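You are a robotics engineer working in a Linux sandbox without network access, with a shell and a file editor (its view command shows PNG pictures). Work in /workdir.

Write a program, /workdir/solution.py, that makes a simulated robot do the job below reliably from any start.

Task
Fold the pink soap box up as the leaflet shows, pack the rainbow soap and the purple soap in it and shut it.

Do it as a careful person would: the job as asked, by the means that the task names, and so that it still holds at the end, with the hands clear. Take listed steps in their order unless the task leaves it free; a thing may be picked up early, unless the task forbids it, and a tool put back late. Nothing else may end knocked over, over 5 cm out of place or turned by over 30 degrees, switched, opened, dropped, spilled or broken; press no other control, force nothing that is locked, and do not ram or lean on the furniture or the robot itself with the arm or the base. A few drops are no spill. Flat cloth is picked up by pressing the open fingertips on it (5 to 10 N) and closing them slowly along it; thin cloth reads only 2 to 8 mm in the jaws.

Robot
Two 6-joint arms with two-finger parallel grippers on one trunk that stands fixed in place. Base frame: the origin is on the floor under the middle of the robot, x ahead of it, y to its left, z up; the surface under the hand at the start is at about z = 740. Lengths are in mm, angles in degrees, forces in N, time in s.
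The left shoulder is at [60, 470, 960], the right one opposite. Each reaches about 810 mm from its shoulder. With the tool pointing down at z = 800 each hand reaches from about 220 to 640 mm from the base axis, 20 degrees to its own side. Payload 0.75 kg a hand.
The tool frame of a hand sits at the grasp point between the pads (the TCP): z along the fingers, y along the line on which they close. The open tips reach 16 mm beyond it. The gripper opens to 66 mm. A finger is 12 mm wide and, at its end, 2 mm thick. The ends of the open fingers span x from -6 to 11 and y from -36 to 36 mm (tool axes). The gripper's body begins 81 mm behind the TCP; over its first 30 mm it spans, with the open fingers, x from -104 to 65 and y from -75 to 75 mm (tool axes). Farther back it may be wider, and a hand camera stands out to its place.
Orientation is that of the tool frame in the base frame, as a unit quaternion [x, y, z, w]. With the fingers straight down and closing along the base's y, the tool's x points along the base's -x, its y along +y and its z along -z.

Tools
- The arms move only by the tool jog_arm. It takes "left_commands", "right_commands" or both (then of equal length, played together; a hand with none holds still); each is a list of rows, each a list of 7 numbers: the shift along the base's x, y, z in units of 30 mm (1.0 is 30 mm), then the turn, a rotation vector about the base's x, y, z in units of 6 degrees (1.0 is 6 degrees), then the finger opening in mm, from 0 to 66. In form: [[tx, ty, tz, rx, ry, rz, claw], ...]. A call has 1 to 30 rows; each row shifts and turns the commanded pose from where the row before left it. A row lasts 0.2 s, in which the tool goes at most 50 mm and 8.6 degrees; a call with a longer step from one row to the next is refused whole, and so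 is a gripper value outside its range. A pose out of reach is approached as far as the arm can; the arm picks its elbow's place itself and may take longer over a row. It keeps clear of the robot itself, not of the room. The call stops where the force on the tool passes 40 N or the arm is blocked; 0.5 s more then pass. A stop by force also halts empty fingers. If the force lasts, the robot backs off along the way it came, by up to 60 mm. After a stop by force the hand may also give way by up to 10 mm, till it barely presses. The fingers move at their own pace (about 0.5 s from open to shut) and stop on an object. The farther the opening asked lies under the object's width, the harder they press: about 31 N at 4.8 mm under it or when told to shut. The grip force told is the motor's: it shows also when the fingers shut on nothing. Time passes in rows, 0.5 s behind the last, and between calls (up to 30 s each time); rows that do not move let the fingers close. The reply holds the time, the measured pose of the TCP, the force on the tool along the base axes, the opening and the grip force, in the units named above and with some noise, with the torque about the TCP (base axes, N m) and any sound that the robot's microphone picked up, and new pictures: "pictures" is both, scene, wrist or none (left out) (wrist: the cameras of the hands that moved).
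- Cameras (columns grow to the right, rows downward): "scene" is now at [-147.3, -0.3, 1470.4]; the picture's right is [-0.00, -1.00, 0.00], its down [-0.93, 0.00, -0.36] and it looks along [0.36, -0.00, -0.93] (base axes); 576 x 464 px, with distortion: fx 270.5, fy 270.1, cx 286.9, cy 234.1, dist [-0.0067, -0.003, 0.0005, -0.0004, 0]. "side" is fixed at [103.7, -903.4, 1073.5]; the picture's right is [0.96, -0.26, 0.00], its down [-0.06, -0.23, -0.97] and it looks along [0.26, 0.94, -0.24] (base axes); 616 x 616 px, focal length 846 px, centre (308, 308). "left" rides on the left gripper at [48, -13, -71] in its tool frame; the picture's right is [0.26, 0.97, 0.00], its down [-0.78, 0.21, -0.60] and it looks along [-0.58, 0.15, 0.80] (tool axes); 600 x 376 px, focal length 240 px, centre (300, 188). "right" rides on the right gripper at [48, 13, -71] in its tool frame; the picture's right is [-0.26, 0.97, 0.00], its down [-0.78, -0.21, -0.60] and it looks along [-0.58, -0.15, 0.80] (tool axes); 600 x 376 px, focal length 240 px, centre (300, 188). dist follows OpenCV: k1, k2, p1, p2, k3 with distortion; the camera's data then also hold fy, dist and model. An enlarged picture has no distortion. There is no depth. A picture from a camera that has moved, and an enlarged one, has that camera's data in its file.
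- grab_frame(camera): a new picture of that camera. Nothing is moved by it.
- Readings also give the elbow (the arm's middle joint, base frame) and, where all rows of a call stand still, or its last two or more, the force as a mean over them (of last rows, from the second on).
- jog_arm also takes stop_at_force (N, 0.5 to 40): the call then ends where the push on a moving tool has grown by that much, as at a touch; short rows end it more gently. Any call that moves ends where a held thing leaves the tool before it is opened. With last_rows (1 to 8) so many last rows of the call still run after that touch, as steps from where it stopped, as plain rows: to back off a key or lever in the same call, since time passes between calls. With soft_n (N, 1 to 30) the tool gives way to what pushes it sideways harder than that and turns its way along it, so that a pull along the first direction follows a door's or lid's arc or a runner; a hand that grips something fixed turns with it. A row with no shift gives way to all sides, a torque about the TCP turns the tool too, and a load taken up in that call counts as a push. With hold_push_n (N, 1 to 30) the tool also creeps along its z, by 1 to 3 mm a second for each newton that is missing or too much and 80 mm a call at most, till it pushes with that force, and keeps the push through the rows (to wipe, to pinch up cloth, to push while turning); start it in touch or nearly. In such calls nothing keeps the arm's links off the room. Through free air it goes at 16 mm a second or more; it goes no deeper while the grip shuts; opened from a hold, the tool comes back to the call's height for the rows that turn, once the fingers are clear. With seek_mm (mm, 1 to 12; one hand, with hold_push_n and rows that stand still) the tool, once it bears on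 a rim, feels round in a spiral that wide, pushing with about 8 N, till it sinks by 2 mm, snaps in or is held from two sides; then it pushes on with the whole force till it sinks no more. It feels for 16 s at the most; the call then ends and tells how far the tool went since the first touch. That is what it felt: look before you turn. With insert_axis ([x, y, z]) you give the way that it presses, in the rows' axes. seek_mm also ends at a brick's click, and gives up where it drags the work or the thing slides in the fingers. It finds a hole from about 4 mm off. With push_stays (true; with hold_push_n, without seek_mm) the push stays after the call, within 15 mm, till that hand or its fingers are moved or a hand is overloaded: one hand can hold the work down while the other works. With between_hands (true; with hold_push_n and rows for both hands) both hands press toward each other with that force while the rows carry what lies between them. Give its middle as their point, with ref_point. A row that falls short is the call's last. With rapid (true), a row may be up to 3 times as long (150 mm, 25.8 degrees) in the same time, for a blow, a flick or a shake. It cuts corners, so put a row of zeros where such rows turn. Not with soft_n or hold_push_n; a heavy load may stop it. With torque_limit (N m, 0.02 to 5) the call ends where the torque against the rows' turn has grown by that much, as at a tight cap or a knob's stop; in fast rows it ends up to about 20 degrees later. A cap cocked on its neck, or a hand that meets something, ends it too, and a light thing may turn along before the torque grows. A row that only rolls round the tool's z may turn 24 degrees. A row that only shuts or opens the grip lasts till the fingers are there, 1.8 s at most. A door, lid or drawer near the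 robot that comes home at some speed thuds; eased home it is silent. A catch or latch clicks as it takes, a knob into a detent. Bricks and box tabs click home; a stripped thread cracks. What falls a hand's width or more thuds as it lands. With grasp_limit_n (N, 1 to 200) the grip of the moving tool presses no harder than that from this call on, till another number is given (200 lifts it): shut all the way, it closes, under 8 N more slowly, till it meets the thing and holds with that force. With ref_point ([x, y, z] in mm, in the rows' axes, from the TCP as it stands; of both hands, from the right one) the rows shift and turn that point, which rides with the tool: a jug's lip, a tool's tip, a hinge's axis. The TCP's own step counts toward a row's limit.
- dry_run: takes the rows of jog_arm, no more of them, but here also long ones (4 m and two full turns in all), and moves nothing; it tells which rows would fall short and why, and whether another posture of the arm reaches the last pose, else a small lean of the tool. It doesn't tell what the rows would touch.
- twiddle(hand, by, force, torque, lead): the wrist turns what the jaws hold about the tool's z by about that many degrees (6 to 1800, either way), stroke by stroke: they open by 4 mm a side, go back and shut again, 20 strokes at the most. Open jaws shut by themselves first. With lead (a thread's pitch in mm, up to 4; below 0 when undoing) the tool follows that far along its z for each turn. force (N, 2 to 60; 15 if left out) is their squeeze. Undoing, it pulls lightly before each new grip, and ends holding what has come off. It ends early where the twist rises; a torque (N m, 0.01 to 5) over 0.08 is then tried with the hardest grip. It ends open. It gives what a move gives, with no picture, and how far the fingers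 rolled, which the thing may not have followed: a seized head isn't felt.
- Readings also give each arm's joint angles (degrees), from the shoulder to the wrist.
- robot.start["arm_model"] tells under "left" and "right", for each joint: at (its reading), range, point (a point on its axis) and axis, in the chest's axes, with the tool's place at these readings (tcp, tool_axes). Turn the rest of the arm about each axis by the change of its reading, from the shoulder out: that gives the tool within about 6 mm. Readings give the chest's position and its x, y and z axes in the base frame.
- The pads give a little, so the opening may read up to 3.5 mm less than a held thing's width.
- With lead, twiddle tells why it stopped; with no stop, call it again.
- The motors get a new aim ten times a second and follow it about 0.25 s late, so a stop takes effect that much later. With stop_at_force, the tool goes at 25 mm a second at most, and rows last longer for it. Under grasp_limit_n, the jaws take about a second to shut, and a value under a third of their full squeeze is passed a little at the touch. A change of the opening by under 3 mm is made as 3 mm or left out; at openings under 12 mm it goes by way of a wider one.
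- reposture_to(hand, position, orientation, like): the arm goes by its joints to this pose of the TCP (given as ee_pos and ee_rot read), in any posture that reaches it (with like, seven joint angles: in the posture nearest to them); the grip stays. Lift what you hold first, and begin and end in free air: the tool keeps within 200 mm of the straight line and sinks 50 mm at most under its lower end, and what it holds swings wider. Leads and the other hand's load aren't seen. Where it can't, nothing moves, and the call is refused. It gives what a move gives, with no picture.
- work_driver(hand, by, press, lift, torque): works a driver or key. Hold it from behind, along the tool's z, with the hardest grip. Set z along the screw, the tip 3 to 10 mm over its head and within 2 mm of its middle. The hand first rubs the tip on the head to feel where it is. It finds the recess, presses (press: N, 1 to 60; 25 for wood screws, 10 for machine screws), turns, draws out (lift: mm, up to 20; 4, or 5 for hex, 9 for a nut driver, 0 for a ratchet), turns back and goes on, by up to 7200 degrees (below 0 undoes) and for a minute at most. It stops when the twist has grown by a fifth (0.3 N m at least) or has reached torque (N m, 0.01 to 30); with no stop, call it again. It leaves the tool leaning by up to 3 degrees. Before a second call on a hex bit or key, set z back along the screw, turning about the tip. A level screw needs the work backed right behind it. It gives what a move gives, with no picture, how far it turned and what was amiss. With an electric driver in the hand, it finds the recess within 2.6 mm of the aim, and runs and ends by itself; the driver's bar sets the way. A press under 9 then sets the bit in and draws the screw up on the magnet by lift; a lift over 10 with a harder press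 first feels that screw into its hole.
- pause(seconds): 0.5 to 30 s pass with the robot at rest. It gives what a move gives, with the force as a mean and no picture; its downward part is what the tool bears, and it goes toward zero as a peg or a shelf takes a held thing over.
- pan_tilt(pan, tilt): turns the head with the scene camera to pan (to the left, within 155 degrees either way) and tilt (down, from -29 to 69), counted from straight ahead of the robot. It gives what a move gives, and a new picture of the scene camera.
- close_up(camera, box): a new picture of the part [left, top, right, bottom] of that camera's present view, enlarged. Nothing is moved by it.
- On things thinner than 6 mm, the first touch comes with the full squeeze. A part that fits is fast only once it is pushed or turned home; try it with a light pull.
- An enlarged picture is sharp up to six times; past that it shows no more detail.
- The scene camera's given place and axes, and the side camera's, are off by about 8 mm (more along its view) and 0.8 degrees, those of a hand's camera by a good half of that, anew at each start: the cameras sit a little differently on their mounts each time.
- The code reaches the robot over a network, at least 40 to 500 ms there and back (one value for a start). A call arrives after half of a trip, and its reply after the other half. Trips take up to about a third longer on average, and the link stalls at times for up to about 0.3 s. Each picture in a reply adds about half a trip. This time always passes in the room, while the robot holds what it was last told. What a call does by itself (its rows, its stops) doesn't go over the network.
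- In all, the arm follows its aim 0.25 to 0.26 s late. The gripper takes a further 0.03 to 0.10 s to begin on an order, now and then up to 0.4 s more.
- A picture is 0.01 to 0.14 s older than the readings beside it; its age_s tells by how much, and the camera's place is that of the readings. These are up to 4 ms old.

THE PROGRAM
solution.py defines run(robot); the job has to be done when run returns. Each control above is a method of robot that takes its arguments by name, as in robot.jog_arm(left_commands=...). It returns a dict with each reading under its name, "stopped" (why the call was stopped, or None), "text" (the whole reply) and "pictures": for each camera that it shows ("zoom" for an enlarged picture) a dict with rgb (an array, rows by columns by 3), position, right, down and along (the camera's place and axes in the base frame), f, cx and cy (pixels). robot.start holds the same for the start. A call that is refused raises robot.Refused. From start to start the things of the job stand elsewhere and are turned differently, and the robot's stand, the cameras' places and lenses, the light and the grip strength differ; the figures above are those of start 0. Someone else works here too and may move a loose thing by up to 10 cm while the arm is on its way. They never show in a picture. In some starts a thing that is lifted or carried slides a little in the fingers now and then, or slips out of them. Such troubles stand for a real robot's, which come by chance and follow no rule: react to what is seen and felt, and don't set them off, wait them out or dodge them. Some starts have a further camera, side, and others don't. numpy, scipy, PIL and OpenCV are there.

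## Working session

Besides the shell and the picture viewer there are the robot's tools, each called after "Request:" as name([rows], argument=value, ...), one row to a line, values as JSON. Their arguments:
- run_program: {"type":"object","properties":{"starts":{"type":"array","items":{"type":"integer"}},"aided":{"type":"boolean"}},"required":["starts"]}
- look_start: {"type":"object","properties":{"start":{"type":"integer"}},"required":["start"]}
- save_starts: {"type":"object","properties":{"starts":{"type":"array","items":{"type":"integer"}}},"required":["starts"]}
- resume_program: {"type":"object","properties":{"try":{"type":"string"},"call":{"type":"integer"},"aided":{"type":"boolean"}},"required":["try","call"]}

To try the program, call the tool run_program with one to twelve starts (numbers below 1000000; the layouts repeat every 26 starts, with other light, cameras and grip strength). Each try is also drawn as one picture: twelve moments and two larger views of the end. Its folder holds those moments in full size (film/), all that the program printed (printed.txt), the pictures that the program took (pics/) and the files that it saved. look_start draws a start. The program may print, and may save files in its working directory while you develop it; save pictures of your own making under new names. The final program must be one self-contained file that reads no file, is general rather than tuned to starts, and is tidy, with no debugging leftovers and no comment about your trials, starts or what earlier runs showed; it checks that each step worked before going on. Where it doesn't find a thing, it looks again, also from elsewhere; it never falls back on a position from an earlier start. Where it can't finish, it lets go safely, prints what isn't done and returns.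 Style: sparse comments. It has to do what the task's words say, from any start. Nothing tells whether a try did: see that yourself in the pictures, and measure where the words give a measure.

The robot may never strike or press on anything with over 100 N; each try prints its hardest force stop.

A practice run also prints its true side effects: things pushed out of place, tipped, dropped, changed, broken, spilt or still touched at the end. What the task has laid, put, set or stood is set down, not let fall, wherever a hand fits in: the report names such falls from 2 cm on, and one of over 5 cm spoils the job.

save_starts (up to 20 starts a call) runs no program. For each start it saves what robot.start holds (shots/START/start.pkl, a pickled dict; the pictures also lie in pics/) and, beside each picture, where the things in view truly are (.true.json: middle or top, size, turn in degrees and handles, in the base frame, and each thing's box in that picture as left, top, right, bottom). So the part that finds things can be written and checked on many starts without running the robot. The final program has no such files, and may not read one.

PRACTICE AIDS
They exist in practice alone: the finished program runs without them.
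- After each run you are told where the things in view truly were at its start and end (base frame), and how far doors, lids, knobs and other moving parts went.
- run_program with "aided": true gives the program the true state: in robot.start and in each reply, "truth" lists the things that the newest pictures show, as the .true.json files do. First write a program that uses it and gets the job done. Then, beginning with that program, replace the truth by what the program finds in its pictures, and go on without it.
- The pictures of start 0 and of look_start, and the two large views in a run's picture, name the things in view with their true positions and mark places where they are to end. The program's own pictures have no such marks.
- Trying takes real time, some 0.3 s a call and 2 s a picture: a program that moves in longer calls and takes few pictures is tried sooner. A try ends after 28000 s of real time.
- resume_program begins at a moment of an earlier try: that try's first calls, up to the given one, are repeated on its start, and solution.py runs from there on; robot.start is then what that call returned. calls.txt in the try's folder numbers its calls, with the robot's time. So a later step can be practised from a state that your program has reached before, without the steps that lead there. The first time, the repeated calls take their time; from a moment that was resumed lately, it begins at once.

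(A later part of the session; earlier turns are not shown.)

```bash
cd /workdir; cat src/f_job.py
```

```text
ROLLS = (90, -90)
SOAP_PLACES = {"rainbow soap": -35, "purple soap": 35}
SOAP_GRIPS = list(product((0, 14, 27), (0, 180)))
# Front wall: way of one finger that curls it over (outward, up, lean), then of both fingers that take it between them.
CURL = [(46, 35, 12), (34, 42, 14), (20, 48, 17), (6, 53, 20), (-7, 55, 20), (-17, 52, 18), (-22, 47, 15), (-22, 42, 12)]
ROLL_IN = [((60, 62), (32, 80)), ((57, 36), (29, 56)), ((42, 36), (14, 56)), ((28, 33), (0, 55)), ((16, 29), (-12, 51)),
           ((7, 24), (-21, 44)), ((5, 22), (-23, 37)), ((3, 20), (-23, 30)), ((2, 17), (-21, 23)), ((2, 12), (-20, 16)),
           ((2, 9), (-19, 11))]
# Lid flap: outer finger, inner finger, force.
LEVER = [(38, 3, -18, 28, 0, 0), (14, 3, -42, 28, -3, 0), (14, 7, -42, 18, -8, -1), (15, 12, -40, 8, -8, -5),
         (13, 14, -38, 3, -8, -14), (6, 18, -38, 3, -6, -18)]
# Lid: back wall's angle, lid's angle, how far below its edge the fingers bear, their lean.
LIFT_LID = [(4, 5, 10, 36), (14, 10, 12, 38), (30, 14, 15, 38), (50, 16, 22, 40), (70, 16, 28, 40), (88, 18, 32, 40), (88, 28, 34, 40)]
TIP_LID = [(88, 28, 34, 40), (88, 45, 36, 42), (86, 60, 38, 45), (84, 73, 40, 45)]
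SINK_LID = [(84, 73, 40, 45), (84, 78, 40, 45), (85, 82, 40, 45), (86, 85, 40, 45)]


def ear_grip(name, angle, flip, rise=0):
    panel = PANELS[name]
    up, out = PANELS[panel.parent].out, panel.out
    axes = turn(cross(out, up), 15) @ np.c_[-flip * out, flip * cross(up, out), -up]
    return panel_frames(ORIGIN, {name: angle, panel.parent: 83})[name] * Pose(panel.crease + 33 * out + (2.5 + rise) * up, axes)


def soap_grip(lean, roll):
    return Pose((0, 0, -12), aim(0, lean, roll))


def soap_place(x, yaw):
    return Pose((x, 3, CARD + SOAP[2]), turn(UP, yaw))


def behind_lid(box):
    return Crease(box, "back wall", 180, 0, lean=36)


def on_lid(box, wall, lid, below, lean):
    """Where the hand bears on the lid from behind, and the direction into the lid."""
    crease, both = behind_lid(box), wall + lid
    along, outside = vec(cosd(both), sind(both)), vec(sind(both), -cosd(both))
    edge = vec(0, CARD / 2) + 36.1 * vec(cosd(wall), sind(wall)) + 94 * along + CARD / 2 * outside
    across, flank = vec(cosd(lean), -sind(lean)), vec(sind(lean - 22), cosd(lean - 22))
    end = edge - below * flank + 5 * across if flank @ outside < 0 else edge - below * along + 5 * across * np.sign(across @ outside)
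    return crease.pose(*end, lean), crease.vector(*-outside)


ON_SOAPS = Pose((0, -8, CARD + SOAP[2] + 2.5), aim(90, 32, 180))


def at_front(y, z, lean, roll):
    return Pose((0, y, z), aim(90, lean, roll))


class Job:
    def __init__(self, robot):
        self.robot, self.rig = robot, Rig(robot)
        self.planner = Planner(self.rig)
        self.box, self.angles, self.soaps, self.packed = flat_pose(350, 100, 0), {}, {}, set()
        self.scene_error, self.held_at, self.done = np.zeros(3), None, []

    # Looking

    def survey(self):
        view = self.rig.overview()
        view.pose.p -= self.scene_error
        rough = find_box(view, self.angles, self.box.p[:2])
        box = fit_box(view, rough, self.angles, vec(10, 10, 1, 0.1, 0.1, 5), reaches=(8, 5, 3))[0]
        self.box = flat_pose(*box.p[:2], box.yaw)
        for name in SOAP_PLACES:
            self.soaps[name] = find_soap(view, name, Pose((400, -50, TABLE + 27)), 450) or self.soaps.get(name)
        loose = [soap for name, soap in self.soaps.items() if soap and name not in self.packed]
        on_table = self.rig.room.on_table if self.done else self.box(card_points({}))
        self.rig.room = Room(view, self.box, self.angles, loose, on_table)
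        TRUTH("survey", None, self.box)  #DEV

    def prepare(self):
        self.scene_error = np.zeros(3)
        self.survey()
        before = self.box
        calibrated = calibrate(self.rig, before)
        self.scene_error = before.p - calibrated.p
        self.survey()
        if np.abs(calibrated.to(self.box) * (1, 1, 1, 0, 0, 100)).max() > 6:
            raise Failed("the blank moved while it was measured")
        self.box = calibrated

    def locate(self, arm, **expected):
        """Corrects the box's pose by the hand's camera, and measures the creases that are named with a guess."""
        view, spread = self.rig.look(arm), vec(15, 15, 1.5, 0.4, 0.4, 5)
        angles = {**self.angles, **expected}
        box = self.box
        for name in expected:
            angles[name] = likeliest_angle(view, box, angles, name, range(0, 131, 5))
        box, fitted, count, _ = fit_box(view, box, angles, spread, expected)
        agreement = outline_match(view, box, fitted)
        LOG("locate", arm.name, count, agreement, self.box.to(box)[:3], {n: (angles[n], fitted[n]) for n in expected}); TRUTH("", None, box); KEEP(view, box, fitted)  #DEV
        if count < 15 or agreement < 0.5:
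            raise Failed("the box isn't where it was expected")
        self.box = flat_pose(*box.p[:2], box.yaw)
        self.angles.update({name: max(0, fitted[name]) for name in expected})

    # Holding and moving the box

    def hold(self, arm, hold):
        pose = self.box * hold
        if self.held_at is None:
            self.rig.travel(arm, pose.shifted(0, 0, 70), pose.shifted(0, 0, 15), claw=0)
        elif np.allclose(self.held_at.p, hold.p):
            return
        else:
            self.let_go(arm, 20)
            self.rig.move(arm, pose.shifted(0, 0, 15), speed=15, free=True)
        self.held_at = hold
        self.rig.send({arm: arm.rows([pose], 4) + arm.stay(4, load=HOLD_FORCE)})

    def let_go(self, arm, rise=70):
        pose, self.held_at = arm.target, None
        self.rig.send({arm: arm.stay(3, load=NO_FORCE) + arm.rows([pose.shifted(0, 0, 8), pose.shifted(0, 0, rise)], 20)})

    def set_to(self, arm, hover, opening, hold):
        """Brings the worker over its work and the helper down on the box."""
        self.rig.travel(arm, self.box * hover, claw=opening)
        if self.held_at is None:
            self.locate(arm)
        self.hold(self.rig.other(arm), hold)
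        self.locate(arm)

    def drag(self, handle, path):
        rig, arms = self.rig, handle.arms
        if len(arms) == 1:
            rig.park(rig.other(arms[0]))
        for arm, pose in zip(arms, handle.poses(self.box, 65)):
            rig.travel(arm, pose, claw=30)
        self.locate(arms[0])
        if np.linalg.norm(self.box.p - path[0].p) > 25:
            return
        rig.move_together(arms, [handle.poses(self.box, 10)], 15)
        rig.move_together(arms, [handle.poses(self.box)], 3, DRAG_FORCE)
        rig.move_together(arms, [handle.poses(box) for box in path[1:]], 10)
        LOG("dragged", [arm.pose.p - arm.target.p for arm in arms])  #DEV
        rig.move_together(arms, [handle.poses(path[-1], height) for height in (4, 65)], 15, NO_FORCE)
        self.survey()

    def carry(self, grip, path):
        rig, arm = self.rig, grip.arm
        rig.park(rig.other(arm))
        above = grip.pose.shifted(0, 0, 30) * Pose((0, 0, -35))
        rig.travel(arm, self.box * above, claw=30)
        self.locate(arm)
        if np.linalg.norm(self.box.p - path[0].p) > 25:
            return
        start = self.box * grip.pose
        rig.send({arm: arm.rows([start * Pose((0, 0, -24))], 15) + arm.rows([start], 6) + arm.stay(4, claw=0)})
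        LOG("carry", arm.width)  #DEV
        if arm.width < 0.9:
            raise Failed("the hand missed the wall")
        rig.move(arm, *[box * grip.pose for box in path[1:]], speed=12)
        self.box = path[-1]
        rig.send({arm: arm.stay(2, claw=30) + arm.rows([self.box * grip.pose * Pose((0, 0, -24)), self.box * above], 15)})
        self.locate(arm)

    # Folding

    def pry(self, arm, crease, push, radius, angle):
        """Lifts a flat panel by friction on its cut edge and keeps it up until the crease has taken a set."""
        rig, holder, length, low = self.rig, self.rig.other(arm), crease.length, 2 * sind(crease.lean)
        height = radius * sind(angle)
        rig.move(arm, crease.pose(length + 5, 9), speed=12, claw=crease.opening, free=True)
        rig.move(arm, crease.pose(length + 3.5, low), speed=3, load=-4 * UP)
        rows = arm.rows([crease.pose(length, low)], 1.5, load=crease.vector(-4, -4))
        rows += arm.stay(4, load=crease.vector(-push, -3))
        rig.send({arm: rows, holder: holder.stay(len(rows), load=HOLD_FORCE + crease.vector(0.5 * push, 0))})
        LOG("pressed", crease.place(arm) - (length, 0)); TRUTH("", arm.name)  #DEV
        for z in np.arange(0.25, 1.8, 0.15) * height:
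            a = np.degrees(np.arcsin(min(z, crease.place(arm)[1] + 5, height) / radius))
            force = crease.vector(-push * cosd(a) - 3 * sind(a), 3 * cosd(a) - push * sind(a))
            rig.move(arm, crease.pose(length - radius * (1 - cosd(a)), low + z), load=force)
            if crease.place(arm)[1] > 0.92 * height:
                break
        self.robot.pause(seconds=2)
        LOG("pried", crease.place(arm) - (length, 0), height); TRUTH("", arm.name)  #DEV
        rows = arm.rows([crease.pose(length + 2, 0.6 * height)], 3, load=NO_FORCE)
        rig.send({arm: rows + arm.rows([crease.pose(length + 9, 8)], 6), holder: holder.stay(3, load=HOLD_FORCE)})

    def overfold(self, arm, crease, angle, seconds):
        """Gets under a panel that stands a little open, and folds it far over for a while."""
        rig, length, radius = self.rig, crease.length, 0.67 * crease.length
        rig.move(arm, crease.pose(length + 8, 8), speed=12, claw=crease.opening)
        rig.move(arm, crease.pose(length + 4, 0), speed=6, load=-2 * UP)
        rows = []
        for a in np.r_[12:90:7, 90:angle:8, angle]:
            z = np.clip(length * sind(a) - 5 - 0.1 * a, 0, radius) if a < 90 else CARD / 2 * (1 - cosd(a)) + radius * sind(a)
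            load = 4 * crease.vector(-sind(max(a, 90)), cosd(max(a, 90)))
            rows += arm.rows([crease.pose(crease.touching(a, z), z)], 6, load=load)
        rig.send({arm: rows})
        self.robot.pause(seconds=seconds)
        LOG("over", crease.place(arm) - (crease.touching(a, z), z)); TRUTH("", arm.name)  #DEV
        rig.move(arm, crease.pose(-0.3 * length, length), crease.pose(0, length + 20), crease.pose(-15, length + 35),
                 speed=10, load=NO_FORCE)

    def fold_part(self, name, opening, spots):
        ways = {}
        for roll in ROLLS:
            wide, crease = Crease(ORIGIN, name, roll, 40), Crease(ORIGIN, name, roll, opening)
            length = crease.length
            ways[roll] = [(wide.pose(length + 12, 60), 40, NO_FORCE), (wide.pose(length + 5, 0), 40, wide.vector(-15, 0)),
                          (wide.pose(length - 6, 20), 40, wide.vector(-15, -3)), (crease.pose(0, 22), opening, crease.vector(-10, 0)),
                          (crease.pose(-17, 15), opening, NO_FORCE), (crease.pose(-15, length + 35), opening, NO_FORCE)]
        return Part(ways, spots)

    def fold_up(self, arm, name, roll, hold, opening, angle, seconds, enough):
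        for _ in range(3):
            if self.angles.get(name, 0) >= enough:
                return
            length = PANELS[name].length
            self.set_to(arm, Crease(ORIGIN, name, roll, 40).pose(length + 12, 60), 40, hold)
            if self.angles.get(name, 0) < 20:
                self.pry(arm, Crease(self.box, name, roll, 40), 16, length, 35 if length > 30 else 45)
            self.overfold(arm, Crease(self.box, name, roll, opening), angle, seconds)
            self.locate(arm, **{name: 0.58 * angle})
        if self.angles[name] < enough:
            raise Failed(f"the {name} doesn't stay up")

    def fold_ear(self, arm, name, flip):
        """Takes the ear by its faces and turns it about its crease, which also keeps the side upright."""
        rig = self.rig
        at = lambda angle, rise=0: self.box * ear_grip(name, angle, flip, rise)
        rig.travel(arm, at(0, 50), claw=26)
        self.locate(arm)
        rig.send({arm: arm.rows([at(0, 25)], 15) + arm.rows([at(0)], 6) + arm.stay(4, claw=0)})
        LOG("ear", arm.width)  #DEV
        if arm.width < 0.9:
            raise Failed(f"the hand missed the {name}")
        rig.move(arm, *[at(angle) for angle in np.linspace(0, 146, 12)[1:]], speed=9)
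        LOG("turned", arm.width); TRUTH("", arm.name)  #DEV
        if arm.width < 0.9:
            raise Slipped(f"the {name} slipped from the fingers")
        self.robot.pause(seconds=7)
        rows = arm.rows([at(angle) for angle in np.linspace(146, 90, 5)[1:]], 9) + arm.stay(2, claw=20)
        rig.send({arm: rows + arm.rows([at(90, 50)], 12)})
        self.angles[name] = 86

    def side_stage(self, hand):
        name, ears = f"{hand} side", [f"{hand} {end} ear" for end in ("front", "back")]
        spots = list(product(-PANELS[name].out[0] * vec(28, 18, 38), (0, -24, 24)))
        twists = [Part({flip: [(ear_grip(ear, angle, flip, rise), 26, NO_FORCE)
                               for angle, rise in ((0, 50), (0, 0), (35, 0), (70, 0), (110, 0), (146, 0), (90, 50))]
                        for flip in (1, -1)}, spots) for ear in ears]

        def perform(arm, ways):
            self.fold_up(arm, name, *ways[0], 26, 137, 7, 68)
            for ear, (flip, hold) in zip(ears, ways[1:]):
                if self.angles.get(ear, 0) < 75:
                    self.hold(self.rig.other(arm), hold)
                    self.fold_ear(arm, ear, flip)

        return Stage(name, [self.fold_part(name, 26, spots), *twists], {name: 79, **dict.fromkeys(ears, 86)}, perform)

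    def wing_stage(self, hand):
        name = f"{hand} lid wing"
        spots = list(product(-PANELS[name].out[0] * vec(30, 20, 40), (135, 108, 168)))

        def perform(arm, ways):
            self.fold_up(arm, name, *ways[0], 22, 166, 4, 87)

        return Stage(name, [self.fold_part(name, 22, spots)], {name: 96}, perform)

    def front_stage(self):
        front = lambda box, roll: Crease(box, "front wall", roll, 30, length=76.3)
        curls, rolls = {}, {}
        for roll in ROLLS:
            crease = front(ORIGIN, roll)
            curls[roll] = [(crease.pose(70, 70), 30, NO_FORCE), (crease.pose(85, 0), 30, crease.vector(-10, 0)),
                           *[(crease.pose(*place), 30, crease.vector(-6, 0)) for place in CURL[::2] + CURL[-1:]]]
            rolls[roll] = [(*crease.straddle(*places), crease.vector(-6, 0)) for places in ROLL_IN[::2]]
        result = {"front wall": 90, "wall top": 80, "inner wall": 99, "left side": 88.5, "right side": 88.5}

        def perform(arm, ways):
            (first_roll, first_hold), (second_roll, second_hold) = ways
            self.set_to(arm, curls[first_roll][0][0], 30, first_hold)
            self.curl(arm, front(self.box, first_roll))
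            self.hold(self.rig.other(arm), second_hold)
            self.roll_in(arm, front(self.box, second_roll))
            self.angles.update(result)
            self.locate(arm)

        parts = Part(curls, product((0, -22, 22), (40, 47))), Part(rolls, product((0, -22, 22), (68, 80)))
< truncated 23 characters >ront wall", parts, result, perform)

    def curl(self, arm, crease):
        """Raises the front wall and bends its two further creases over."""
        rig = self.rig
        self.pry(arm, crease, 10, 48, 42)
        rig.move(arm, crease.pose(82, 6), crease.pose(79, 0), speed=6, load=-2 * UP)
        rows = []
        for a in (4, 8, 12, 18, 24, 30):
            z = max(76 * sind(a) - 5 - 0.2 * a, 0)
            rows += arm.rows([crease.pose(crease.touching(a, z) - 1.5 - a / 30, z)], 5, load=crease.vector(-3, 1))
        rig.send({arm: rows})
        TRUTH("raised", arm.name)  #DEV
        for place in CURL:
            rig.servo(arm, crease.pose(*place), tolerance=3, tries=2)
        self.robot.pause(seconds=3)
        LOG("curled", crease.place(arm)); TRUTH("", arm.name)  #DEV
        rig.move(arm, crease.pose(-20, 52, 20), crease.pose(-5, 75, 20), crease.pose(40, 85, 20), speed=10, load=NO_FORCE)
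        self.angles.update({"front wall": 46, "wall top": 37, "inner wall": 9})
        self.locate(arm, **{"front wall": 46})

    def roll_in(self, arm, crease):
        """Takes the curled wall between the fingers, draws it down into the box and squeezes till the tabs click."""
        rig = self.rig
        pose, opening = crease.straddle(*ROLL_IN[0])
        rig.travel(arm, pose, claw=opening)
        for places in ROLL_IN[1:]:
            pose, opening = crease.straddle(*places)
            rig.servo(arm, pose, 12, opening, 2, 3)
            LOG(places, crease.out @ (arm.pose.p - pose.p), arm.pose.p[2] - pose.p[2], arm.width - opening, rig.servoed); TRUTH("", arm.name)  #DEV
        clicks = 0
        for middle, lean in ((-7, 0), (-6, 7), (-5, 14), (-4, 7), *[(-3.5, 0), (-3.5, 10)] * 3, (-3.5, 0)):
            pose = Pose(crease.origin + crease.vector(middle, 9.5), crease.leaning(lean))
            with suppress(Slipped):
                clicks += rig.send({arm: arm.rows([pose], 3, claw=0, load=NO_FORCE) + arm.stay(2)})["text"].count("click")
            LOG("rock", middle, lean, arm.width, clicks); TRUTH("", arm.name)  #DEV
            if clicks >= 2:
                break
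        rig.send({arm: arm.stay(3, claw=30) + arm.rows([pose.shifted(0, 0, 70)], 15)})
        if clicks < 2:
            raise Failed("the tabs didn't click")

    def flap_stage(self):
        lid = lambda box, roll: Crease(box, "back wall", roll, 40, length=156.6)
        flap = lambda box, roll: Crease(box, "lid flap", roll, 40)
        ways = {}
        for roll in ROLLS:
            crease = lid(ORIGIN, roll)
            ways[roll] = [(crease.pose(168, 70), 40, NO_FORCE), (crease.pose(165, 0), 40, crease.vector(-9, 0)),
                          (crease.pose(112, 96), 40, crease.vector(-8, -5)),
                          *[(*flap(ORIGIN, roll).straddle(step[:2], step[2:4]), crease.vector(*step[4:])) for step in LEVER[1::2]]]

        def perform(arm, chosen):
            (roll, hold), = chosen
            self.set_to(arm, ways[roll][0][0], 40, hold)
            reach = 4.0
            for _ in range(4):
                if self.angles.get("lid flap", 0) < 25:
                    self.pry(arm, lid(self.box, roll), 9, 125, 50)
                self.lever_flap(arm, flap(self.box, roll), reach)
                self.angles.update({"back wall": 1, "lid": 1})
                self.locate(arm, **{"lid flap": 58})
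                if self.angles["lid flap"] > 54:
                    return
                reach -= min(5, (60 - self.angles["lid flap"]) / 2)
            raise Failed("the lid flap doesn't stay up")

        return Stage("lid flap", [Part(ways, product((0, -22, 22), (15, 5, 25)))], {"lid flap": 60}, perform)

    def lever_flap(self, arm, crease, reach):
        """One finger presses the lid down while the other bends the flap up behind it."""
        rig, again = self.rig, self.angles.get("lid flap", 0) >= 25
        steps = np.array([(26, 45, -36, 45, 0, 0), (24, 14, -38, 10, 0, 0), *LEVER[-2:]] if again else LEVER, float)
        steps = np.r_[steps, [(reach, 20, -38, 3, -4, -18)]]
        pose, opening = crease.straddle(steps[0, :2], steps[0, 2:4])
        rig.move(arm, pose, speed=8, claw=opening)
        for a, b in zip(steps, steps[1:]):
            rows = []
            for step in np.linspace(a, b, int(np.abs(a - b)[:4].max() / 4) + 2)[1:]:
                pose, opening = crease.straddle(step[:2], step[2:4])
                rows += arm.rows([pose], 10, claw=opening, load=crease.vector(*step[4:]))
            with suppress(Slipped):
                rig.send({arm: rows})
            LOG("lever", b[:4], crease.out @ (arm.pose.p - pose.p), arm.pose.p[2] - pose.p[2], arm.width - opening); TRUTH("", arm.name)  #DEV
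        self.robot.pause(seconds=4)
        rig.move(arm, arm.target.shifted(0, 0, 15), crease.pose(0, 70), speed=10, claw=40, load=NO_FORCE)

    # Packing and shutting

    def choose_grip(self, name):
        """The easiest arm and grip for a soap, with the hand's poses for taking and for laying it."""
        def effort(arm, pose):
            return self.planner.effort(arm, pose.p[None] + 40 * UP, pose.R[None], 66, NO_FORCE, 1.3)[0][0]

        options = []
        for arm, (lean, roll), half_turn, yaw in product(self.rig.arms, SOAP_GRIPS, (0, 180), (90, -90)):
            grip = Pose((0, 0, 0), turn(UP, half_turn)) * soap_grip(lean, roll)
            place = soap_place(SOAP_PLACES[name], yaw) * soap_grip(lean, roll)
            take, lay = self.soaps[name] * grip, self.box * place
            turning = np.linalg.norm(take.to(lay)[3:]) / 30
            options.append((effort(arm, take) + effort(arm, lay) + turning + lean / 500, arm, grip, place))
        cost, *choice = min(options, key=lambda option: option[0])
        if not np.isfinite(cost):
            raise Failed(f"the {name} is out of reach")
        return choice

    def pack(self, name):
        rig = self.rig
        if self.soaps[name] is None:
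            raise Failed(f"the {name} isn't seen")
        arm, grip, place = self.choose_grip(name)
        rig.park(rig.other(arm))
        for _ in range(3):
            rig.travel(arm, self.soaps[name] * grip.shifted(0, 0, 15) * Pose((0, 0, -60)), claw=66)
            before, found = self.soaps[name], find_soap(rig.look(arm), name, self.soaps[name], 110)
            if found is None:
                raise Failed(f"the {name} isn't where it was seen")
            if abs(wrap(found.yaw - before.yaw)) > 90:
                found = found * Pose((0, 0, 0), turn(UP, 180))
            self.soaps[name] = found
            if np.linalg.norm(found.p - before.p) < 20:
                break
        SOAPLOG(name, found)  #DEV
        take = self.soaps[name] * grip
        rig.move(arm, take.shifted(0, 0, 25), speed=15, free=True)
        rig.send({arm: arm.rows([take], 5) + arm.stay(4, claw=0)})
        LOG("soap grip", arm.width)  #DEV
        if not 45 < arm.width < 54:
            raise Failed(f"the hand missed the {name}")
        rig.move(arm, take.shifted(0, 0, 42), speed=15)
        rig.move(arm, *arm.route((self.box * place).shifted(0, 0, 48), np.zeros(3)), speed=25)
        in_hand = find_soap(rig.look(arm), name, arm.pose * grip.inv(), 20)
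        if in_hand is None or arm.width < 45:
            raise Slipped(f"the {name} slipped")
        LOG("in hand", (arm.pose * grip.inv()).to(in_hand)[:3]); SOAPLOG(name, in_hand)  #DEV
        lay = (self.box * place).shifted((arm.pose * grip.inv()).p - in_hand.p)
        rig.move(arm, lay.shifted(0, 0, 40), lay.shifted(0, 0, 8), speed=8)
        rig.move(arm, lay, speed=4, load=-3 * UP)
        rig.send({arm: arm.stay(2, claw=57, load=NO_FORCE) + arm.rows([lay.shifted(0, 0, 25), lay.shifted(0, 0, 25) * Pose((0, 0, -50))], 10)})
        found = find_soap(rig.look(arm), name, lay * grip.inv(), 30)
        self.soaps[name] = found or self.soaps[name]
        SOAPLOG(name, found)  #DEV
        corners = found and (self.box.inv() * found)(list(product((-32, 32), (-25, 25), [0])))
        if found is None or np.abs(corners[:, 0]).max() > 73 or np.abs(corners[:, 1] - 3).max() > 45:
            raise Failed(f"the {name} doesn't lie right in the box")
        self.packed.add(name)

    def push_lid(self, arm, box, steps, force, forward=0):
        rows = []
        for a, b in zip(steps, steps[1:]):
            for step in np.linspace(a, b, 4)[1:]:
                pose, inward = on_lid(box, *step)
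                rows += arm.rows([pose], 6, load=force * inward - box.R[:, 1] * (3 if b[0] < 35 else forward))
        self.rig.send({arm: rows})
        LOG("lid", steps[-1], box.R.T @ (arm.pose.p - pose.p)); TRUTH("", arm.name)  #DEV

    def shut(self, front, roll):
        """One hand pushes the lid over from behind; the other holds the box and tucks the flap in."""
        rig, back = self.rig, self.rig.other(front)
        rig.travel(back, behind_lid(self.box).pose(165, 70), claw=40)
        rig.travel(front, self.box * ON_SOAPS.shifted(0, 0, 60), claw=60)
        self.locate(front)
        box, rearward = self.box, self.box.R[:, 1]
        at = lambda y, z, lean: box * at_front(y, z, lean, roll)
        rig.move(front, box * ON_SOAPS.shifted(0, 0, 15), free=True)
        rig.send({front: front.rows([box * ON_SOAPS], 4) + front.stay(4, load=-18 * UP)})
        self.locate(back)
        lid, crease = self.box, behind_lid(self.box)
        rig.move(back, crease.pose(158, 14), free=True)
        rig.move(back, crease.pose(145, 5), crease.pose(131, 5), speed=4, load=crease.vector(-1, 0))
        self.push_lid(back, lid, LIFT_LID, 3)
        rig.send({front: front.stay(3, load=NO_FORCE) + front.rows([front.target.shifted(0, 0, 8), Pose(box((0, -60, 55)), front.target.R)], 8)})
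        rig.move(front, at(-72, 50, 28), at(-68, 25, 28), speed=10, claw=0, free=True)
        rig.move(front, at(-55, 25, 28), speed=4)
        self.push_lid(back, lid, TIP_LID, 6)
        CHECK("stop", self)  #DEV
        rig.move(front, at(-62, 28, 26), at(-62, 44, 22), speed=5)
        for y, z, push, down in ((-54, 44, 2, 0), (-49, 41, 7, 3), (-44, 39, 10, 4), (-41, 38, 10, 4)):
            rows = front.rows([at(y, z, 22)], 3, load=push * rearward - down * UP)
            rig.send({front: rows, back: back.stay(len(rows), load=-(2 + 0.5 * push) * rearward - (6 + 0.3 * push) * UP)})
            LOG("tuck", box.inv()(front.pose.p)); TRUTH("", front.name)  #DEV
        self.push_lid(back, lid, SINK_LID, 14, 3)
        rows = front.rows([at(-48, 44, 24), at(-62, 50, 26), at(-64, 25, 28), at(-55, 25, 28)], 5, load=NO_FORCE)
        rig.send({front: rows, back: back.stay(3, load=-12 * UP)})
        self.push_lid(back, lid, [SINK_LID[-1], (89, 91, 40, 45)], 12)
        self.robot.pause(seconds=5)
        rig.move(front, at(-90, 40, 28), at(-110, 90, 28))
        rig.move(back, back.target.shifted(0, 0, 10), back.target.shifted(0, 0, 80), speed=8, load=NO_FORCE)
        self.angles.update({"back wall": 88, "lid": 93, "lid flap": 85})
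        self.robot.pause(seconds=5)
        TRUTH("shut", back.name)  #DEV

    def packing_stage(self):
        places = {(lean, roll, yaw): [(soap_place(x, yaw) * soap_grip(lean, roll), 57, NO_FORCE) for x in SOAP_PLACES.values()]
                  for (lean, roll), yaw in product(SOAP_GRIPS, (90, -90))}
        tucks = {roll: [(ON_SOAPS.shifted(0, 0, 60), 60, NO_FORCE), (ON_SOAPS, 60, -18 * UP), (at_front(-70, 25, 28, roll), 0, NO_FORCE),
                        (at_front(-41, 38, 22, roll), 0, vec(0, 10, -4))] for roll in ROLLS}
        pushes = [(behind_lid(ORIGIN).pose(*place), 40, NO_FORCE) for place in ((165, 70), (145, 5))]
        pushes += [(pose, 40, 8 * inward) for step in LIFT_LID[::2] + SINK_LID[::3] for pose, inward in [on_lid(ORIGIN, *step)]]
        nearer = "right" if sum(soap.p[1] - self.box.p[1] for soap in self.soaps.values() if soap) <= 0 else "left"

        def perform(arm, ways):
            for name in sorted(set(SOAP_PLACES) - self.packed):
                self.rig.travel(arm, self.box * ON_SOAPS.shifted(0, 0, 60), claw=66)
                self.locate(arm)
                self.pack(name)
            CHECK("packed", self)  #DEV
            self.shut(arm, ways[1][0])

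        return Stage("soaps and lid", [Part(places), Part(tucks), Part({0: pushes}, by_helper=True)], {}, perform, [nearer])

    # The whole

    def withdraw(self):
        """Lets go of whatever is held or pressed, and rises clear."""
        for arm in sorted(self.rig.arms, key=lambda arm: arm.load[2] < -10):
            arm.restart(arm.q)
            pose, opening = arm.pose, min(66, arm.width + 12) if arm.width > 0.9 else 0
            with suppress(Failed, self.robot.Refused):
                rows = arm.stay(3, claw=opening)
                if pose.p[2] < TABLE + 90:
                    rows += arm.rows([pose * Pose((0, 0, -15)), (pose * Pose((0, 0, -40))).shifted(0, 0, 40)], 10)
                self.rig.send({arm: rows})
        self.held_at = None

    def persist(self, action):
        for tries_left in range(3, -1, -1):
            try:
                if tries_left < 3:
                    self.survey()
                return action()
            except (Failed, self.robot.Refused) as trouble:
                LOG("TROUBLE", str(trouble)[:200]); TRUTH("", "left"); GIVE_UP()  #DEV
                self.withdraw()
                if not tries_left:
                    raise Failed(str(trouble)) from None

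    def advance(self, stages):
        """Slides the box to where one of the stages is easy, and does that one."""
        for slides in range(8):
            stage, choice, slide = self.planner.plan(stages, self.box, self.angles, 0.05 * slides)
            if choice:
                worker = choice[0]
                helper = self.rig.other(worker)
                self.rig.park(helper)
                stage.perform(*choice)
                self.rig.park(worker)
                if self.held_at:
                    self.let_go(helper)
                return stage
            LOG("slide", slide[0].label, [(*b.p[:2], b.yaw) for b in slide[1][::len(slide[1]) - 1]], len(slide[1]))  #DEV
            (self.carry if isinstance(slide[0], Grip) else self.drag)(*slide)
        raise Failed(f"the box can't be brought into place for the {stage.name}")

    def work(self):
        if not self.done:
            self.persist(self.prepare)
            self.done.append("measuring")
            CHECK("ready", self)  #DEV
        hands = "left", "right"
        for group in (lambda: map(self.side_stage, hands), lambda: [self.front_stage()], lambda: map(self.wing_stage, hands),
                      lambda: [self.flap_stage()], lambda: [self.packing_stage()]):
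            while stages := [stage for stage in group() if stage.name not in self.done]:
                self.done.append(self.persist(lambda: self.advance(stages)).name)
                CHECK(self.done[-1].replace(" ", "_"), self)  #DEV
        for arm in self.rig.arms:
            self.rig.park(arm)
```

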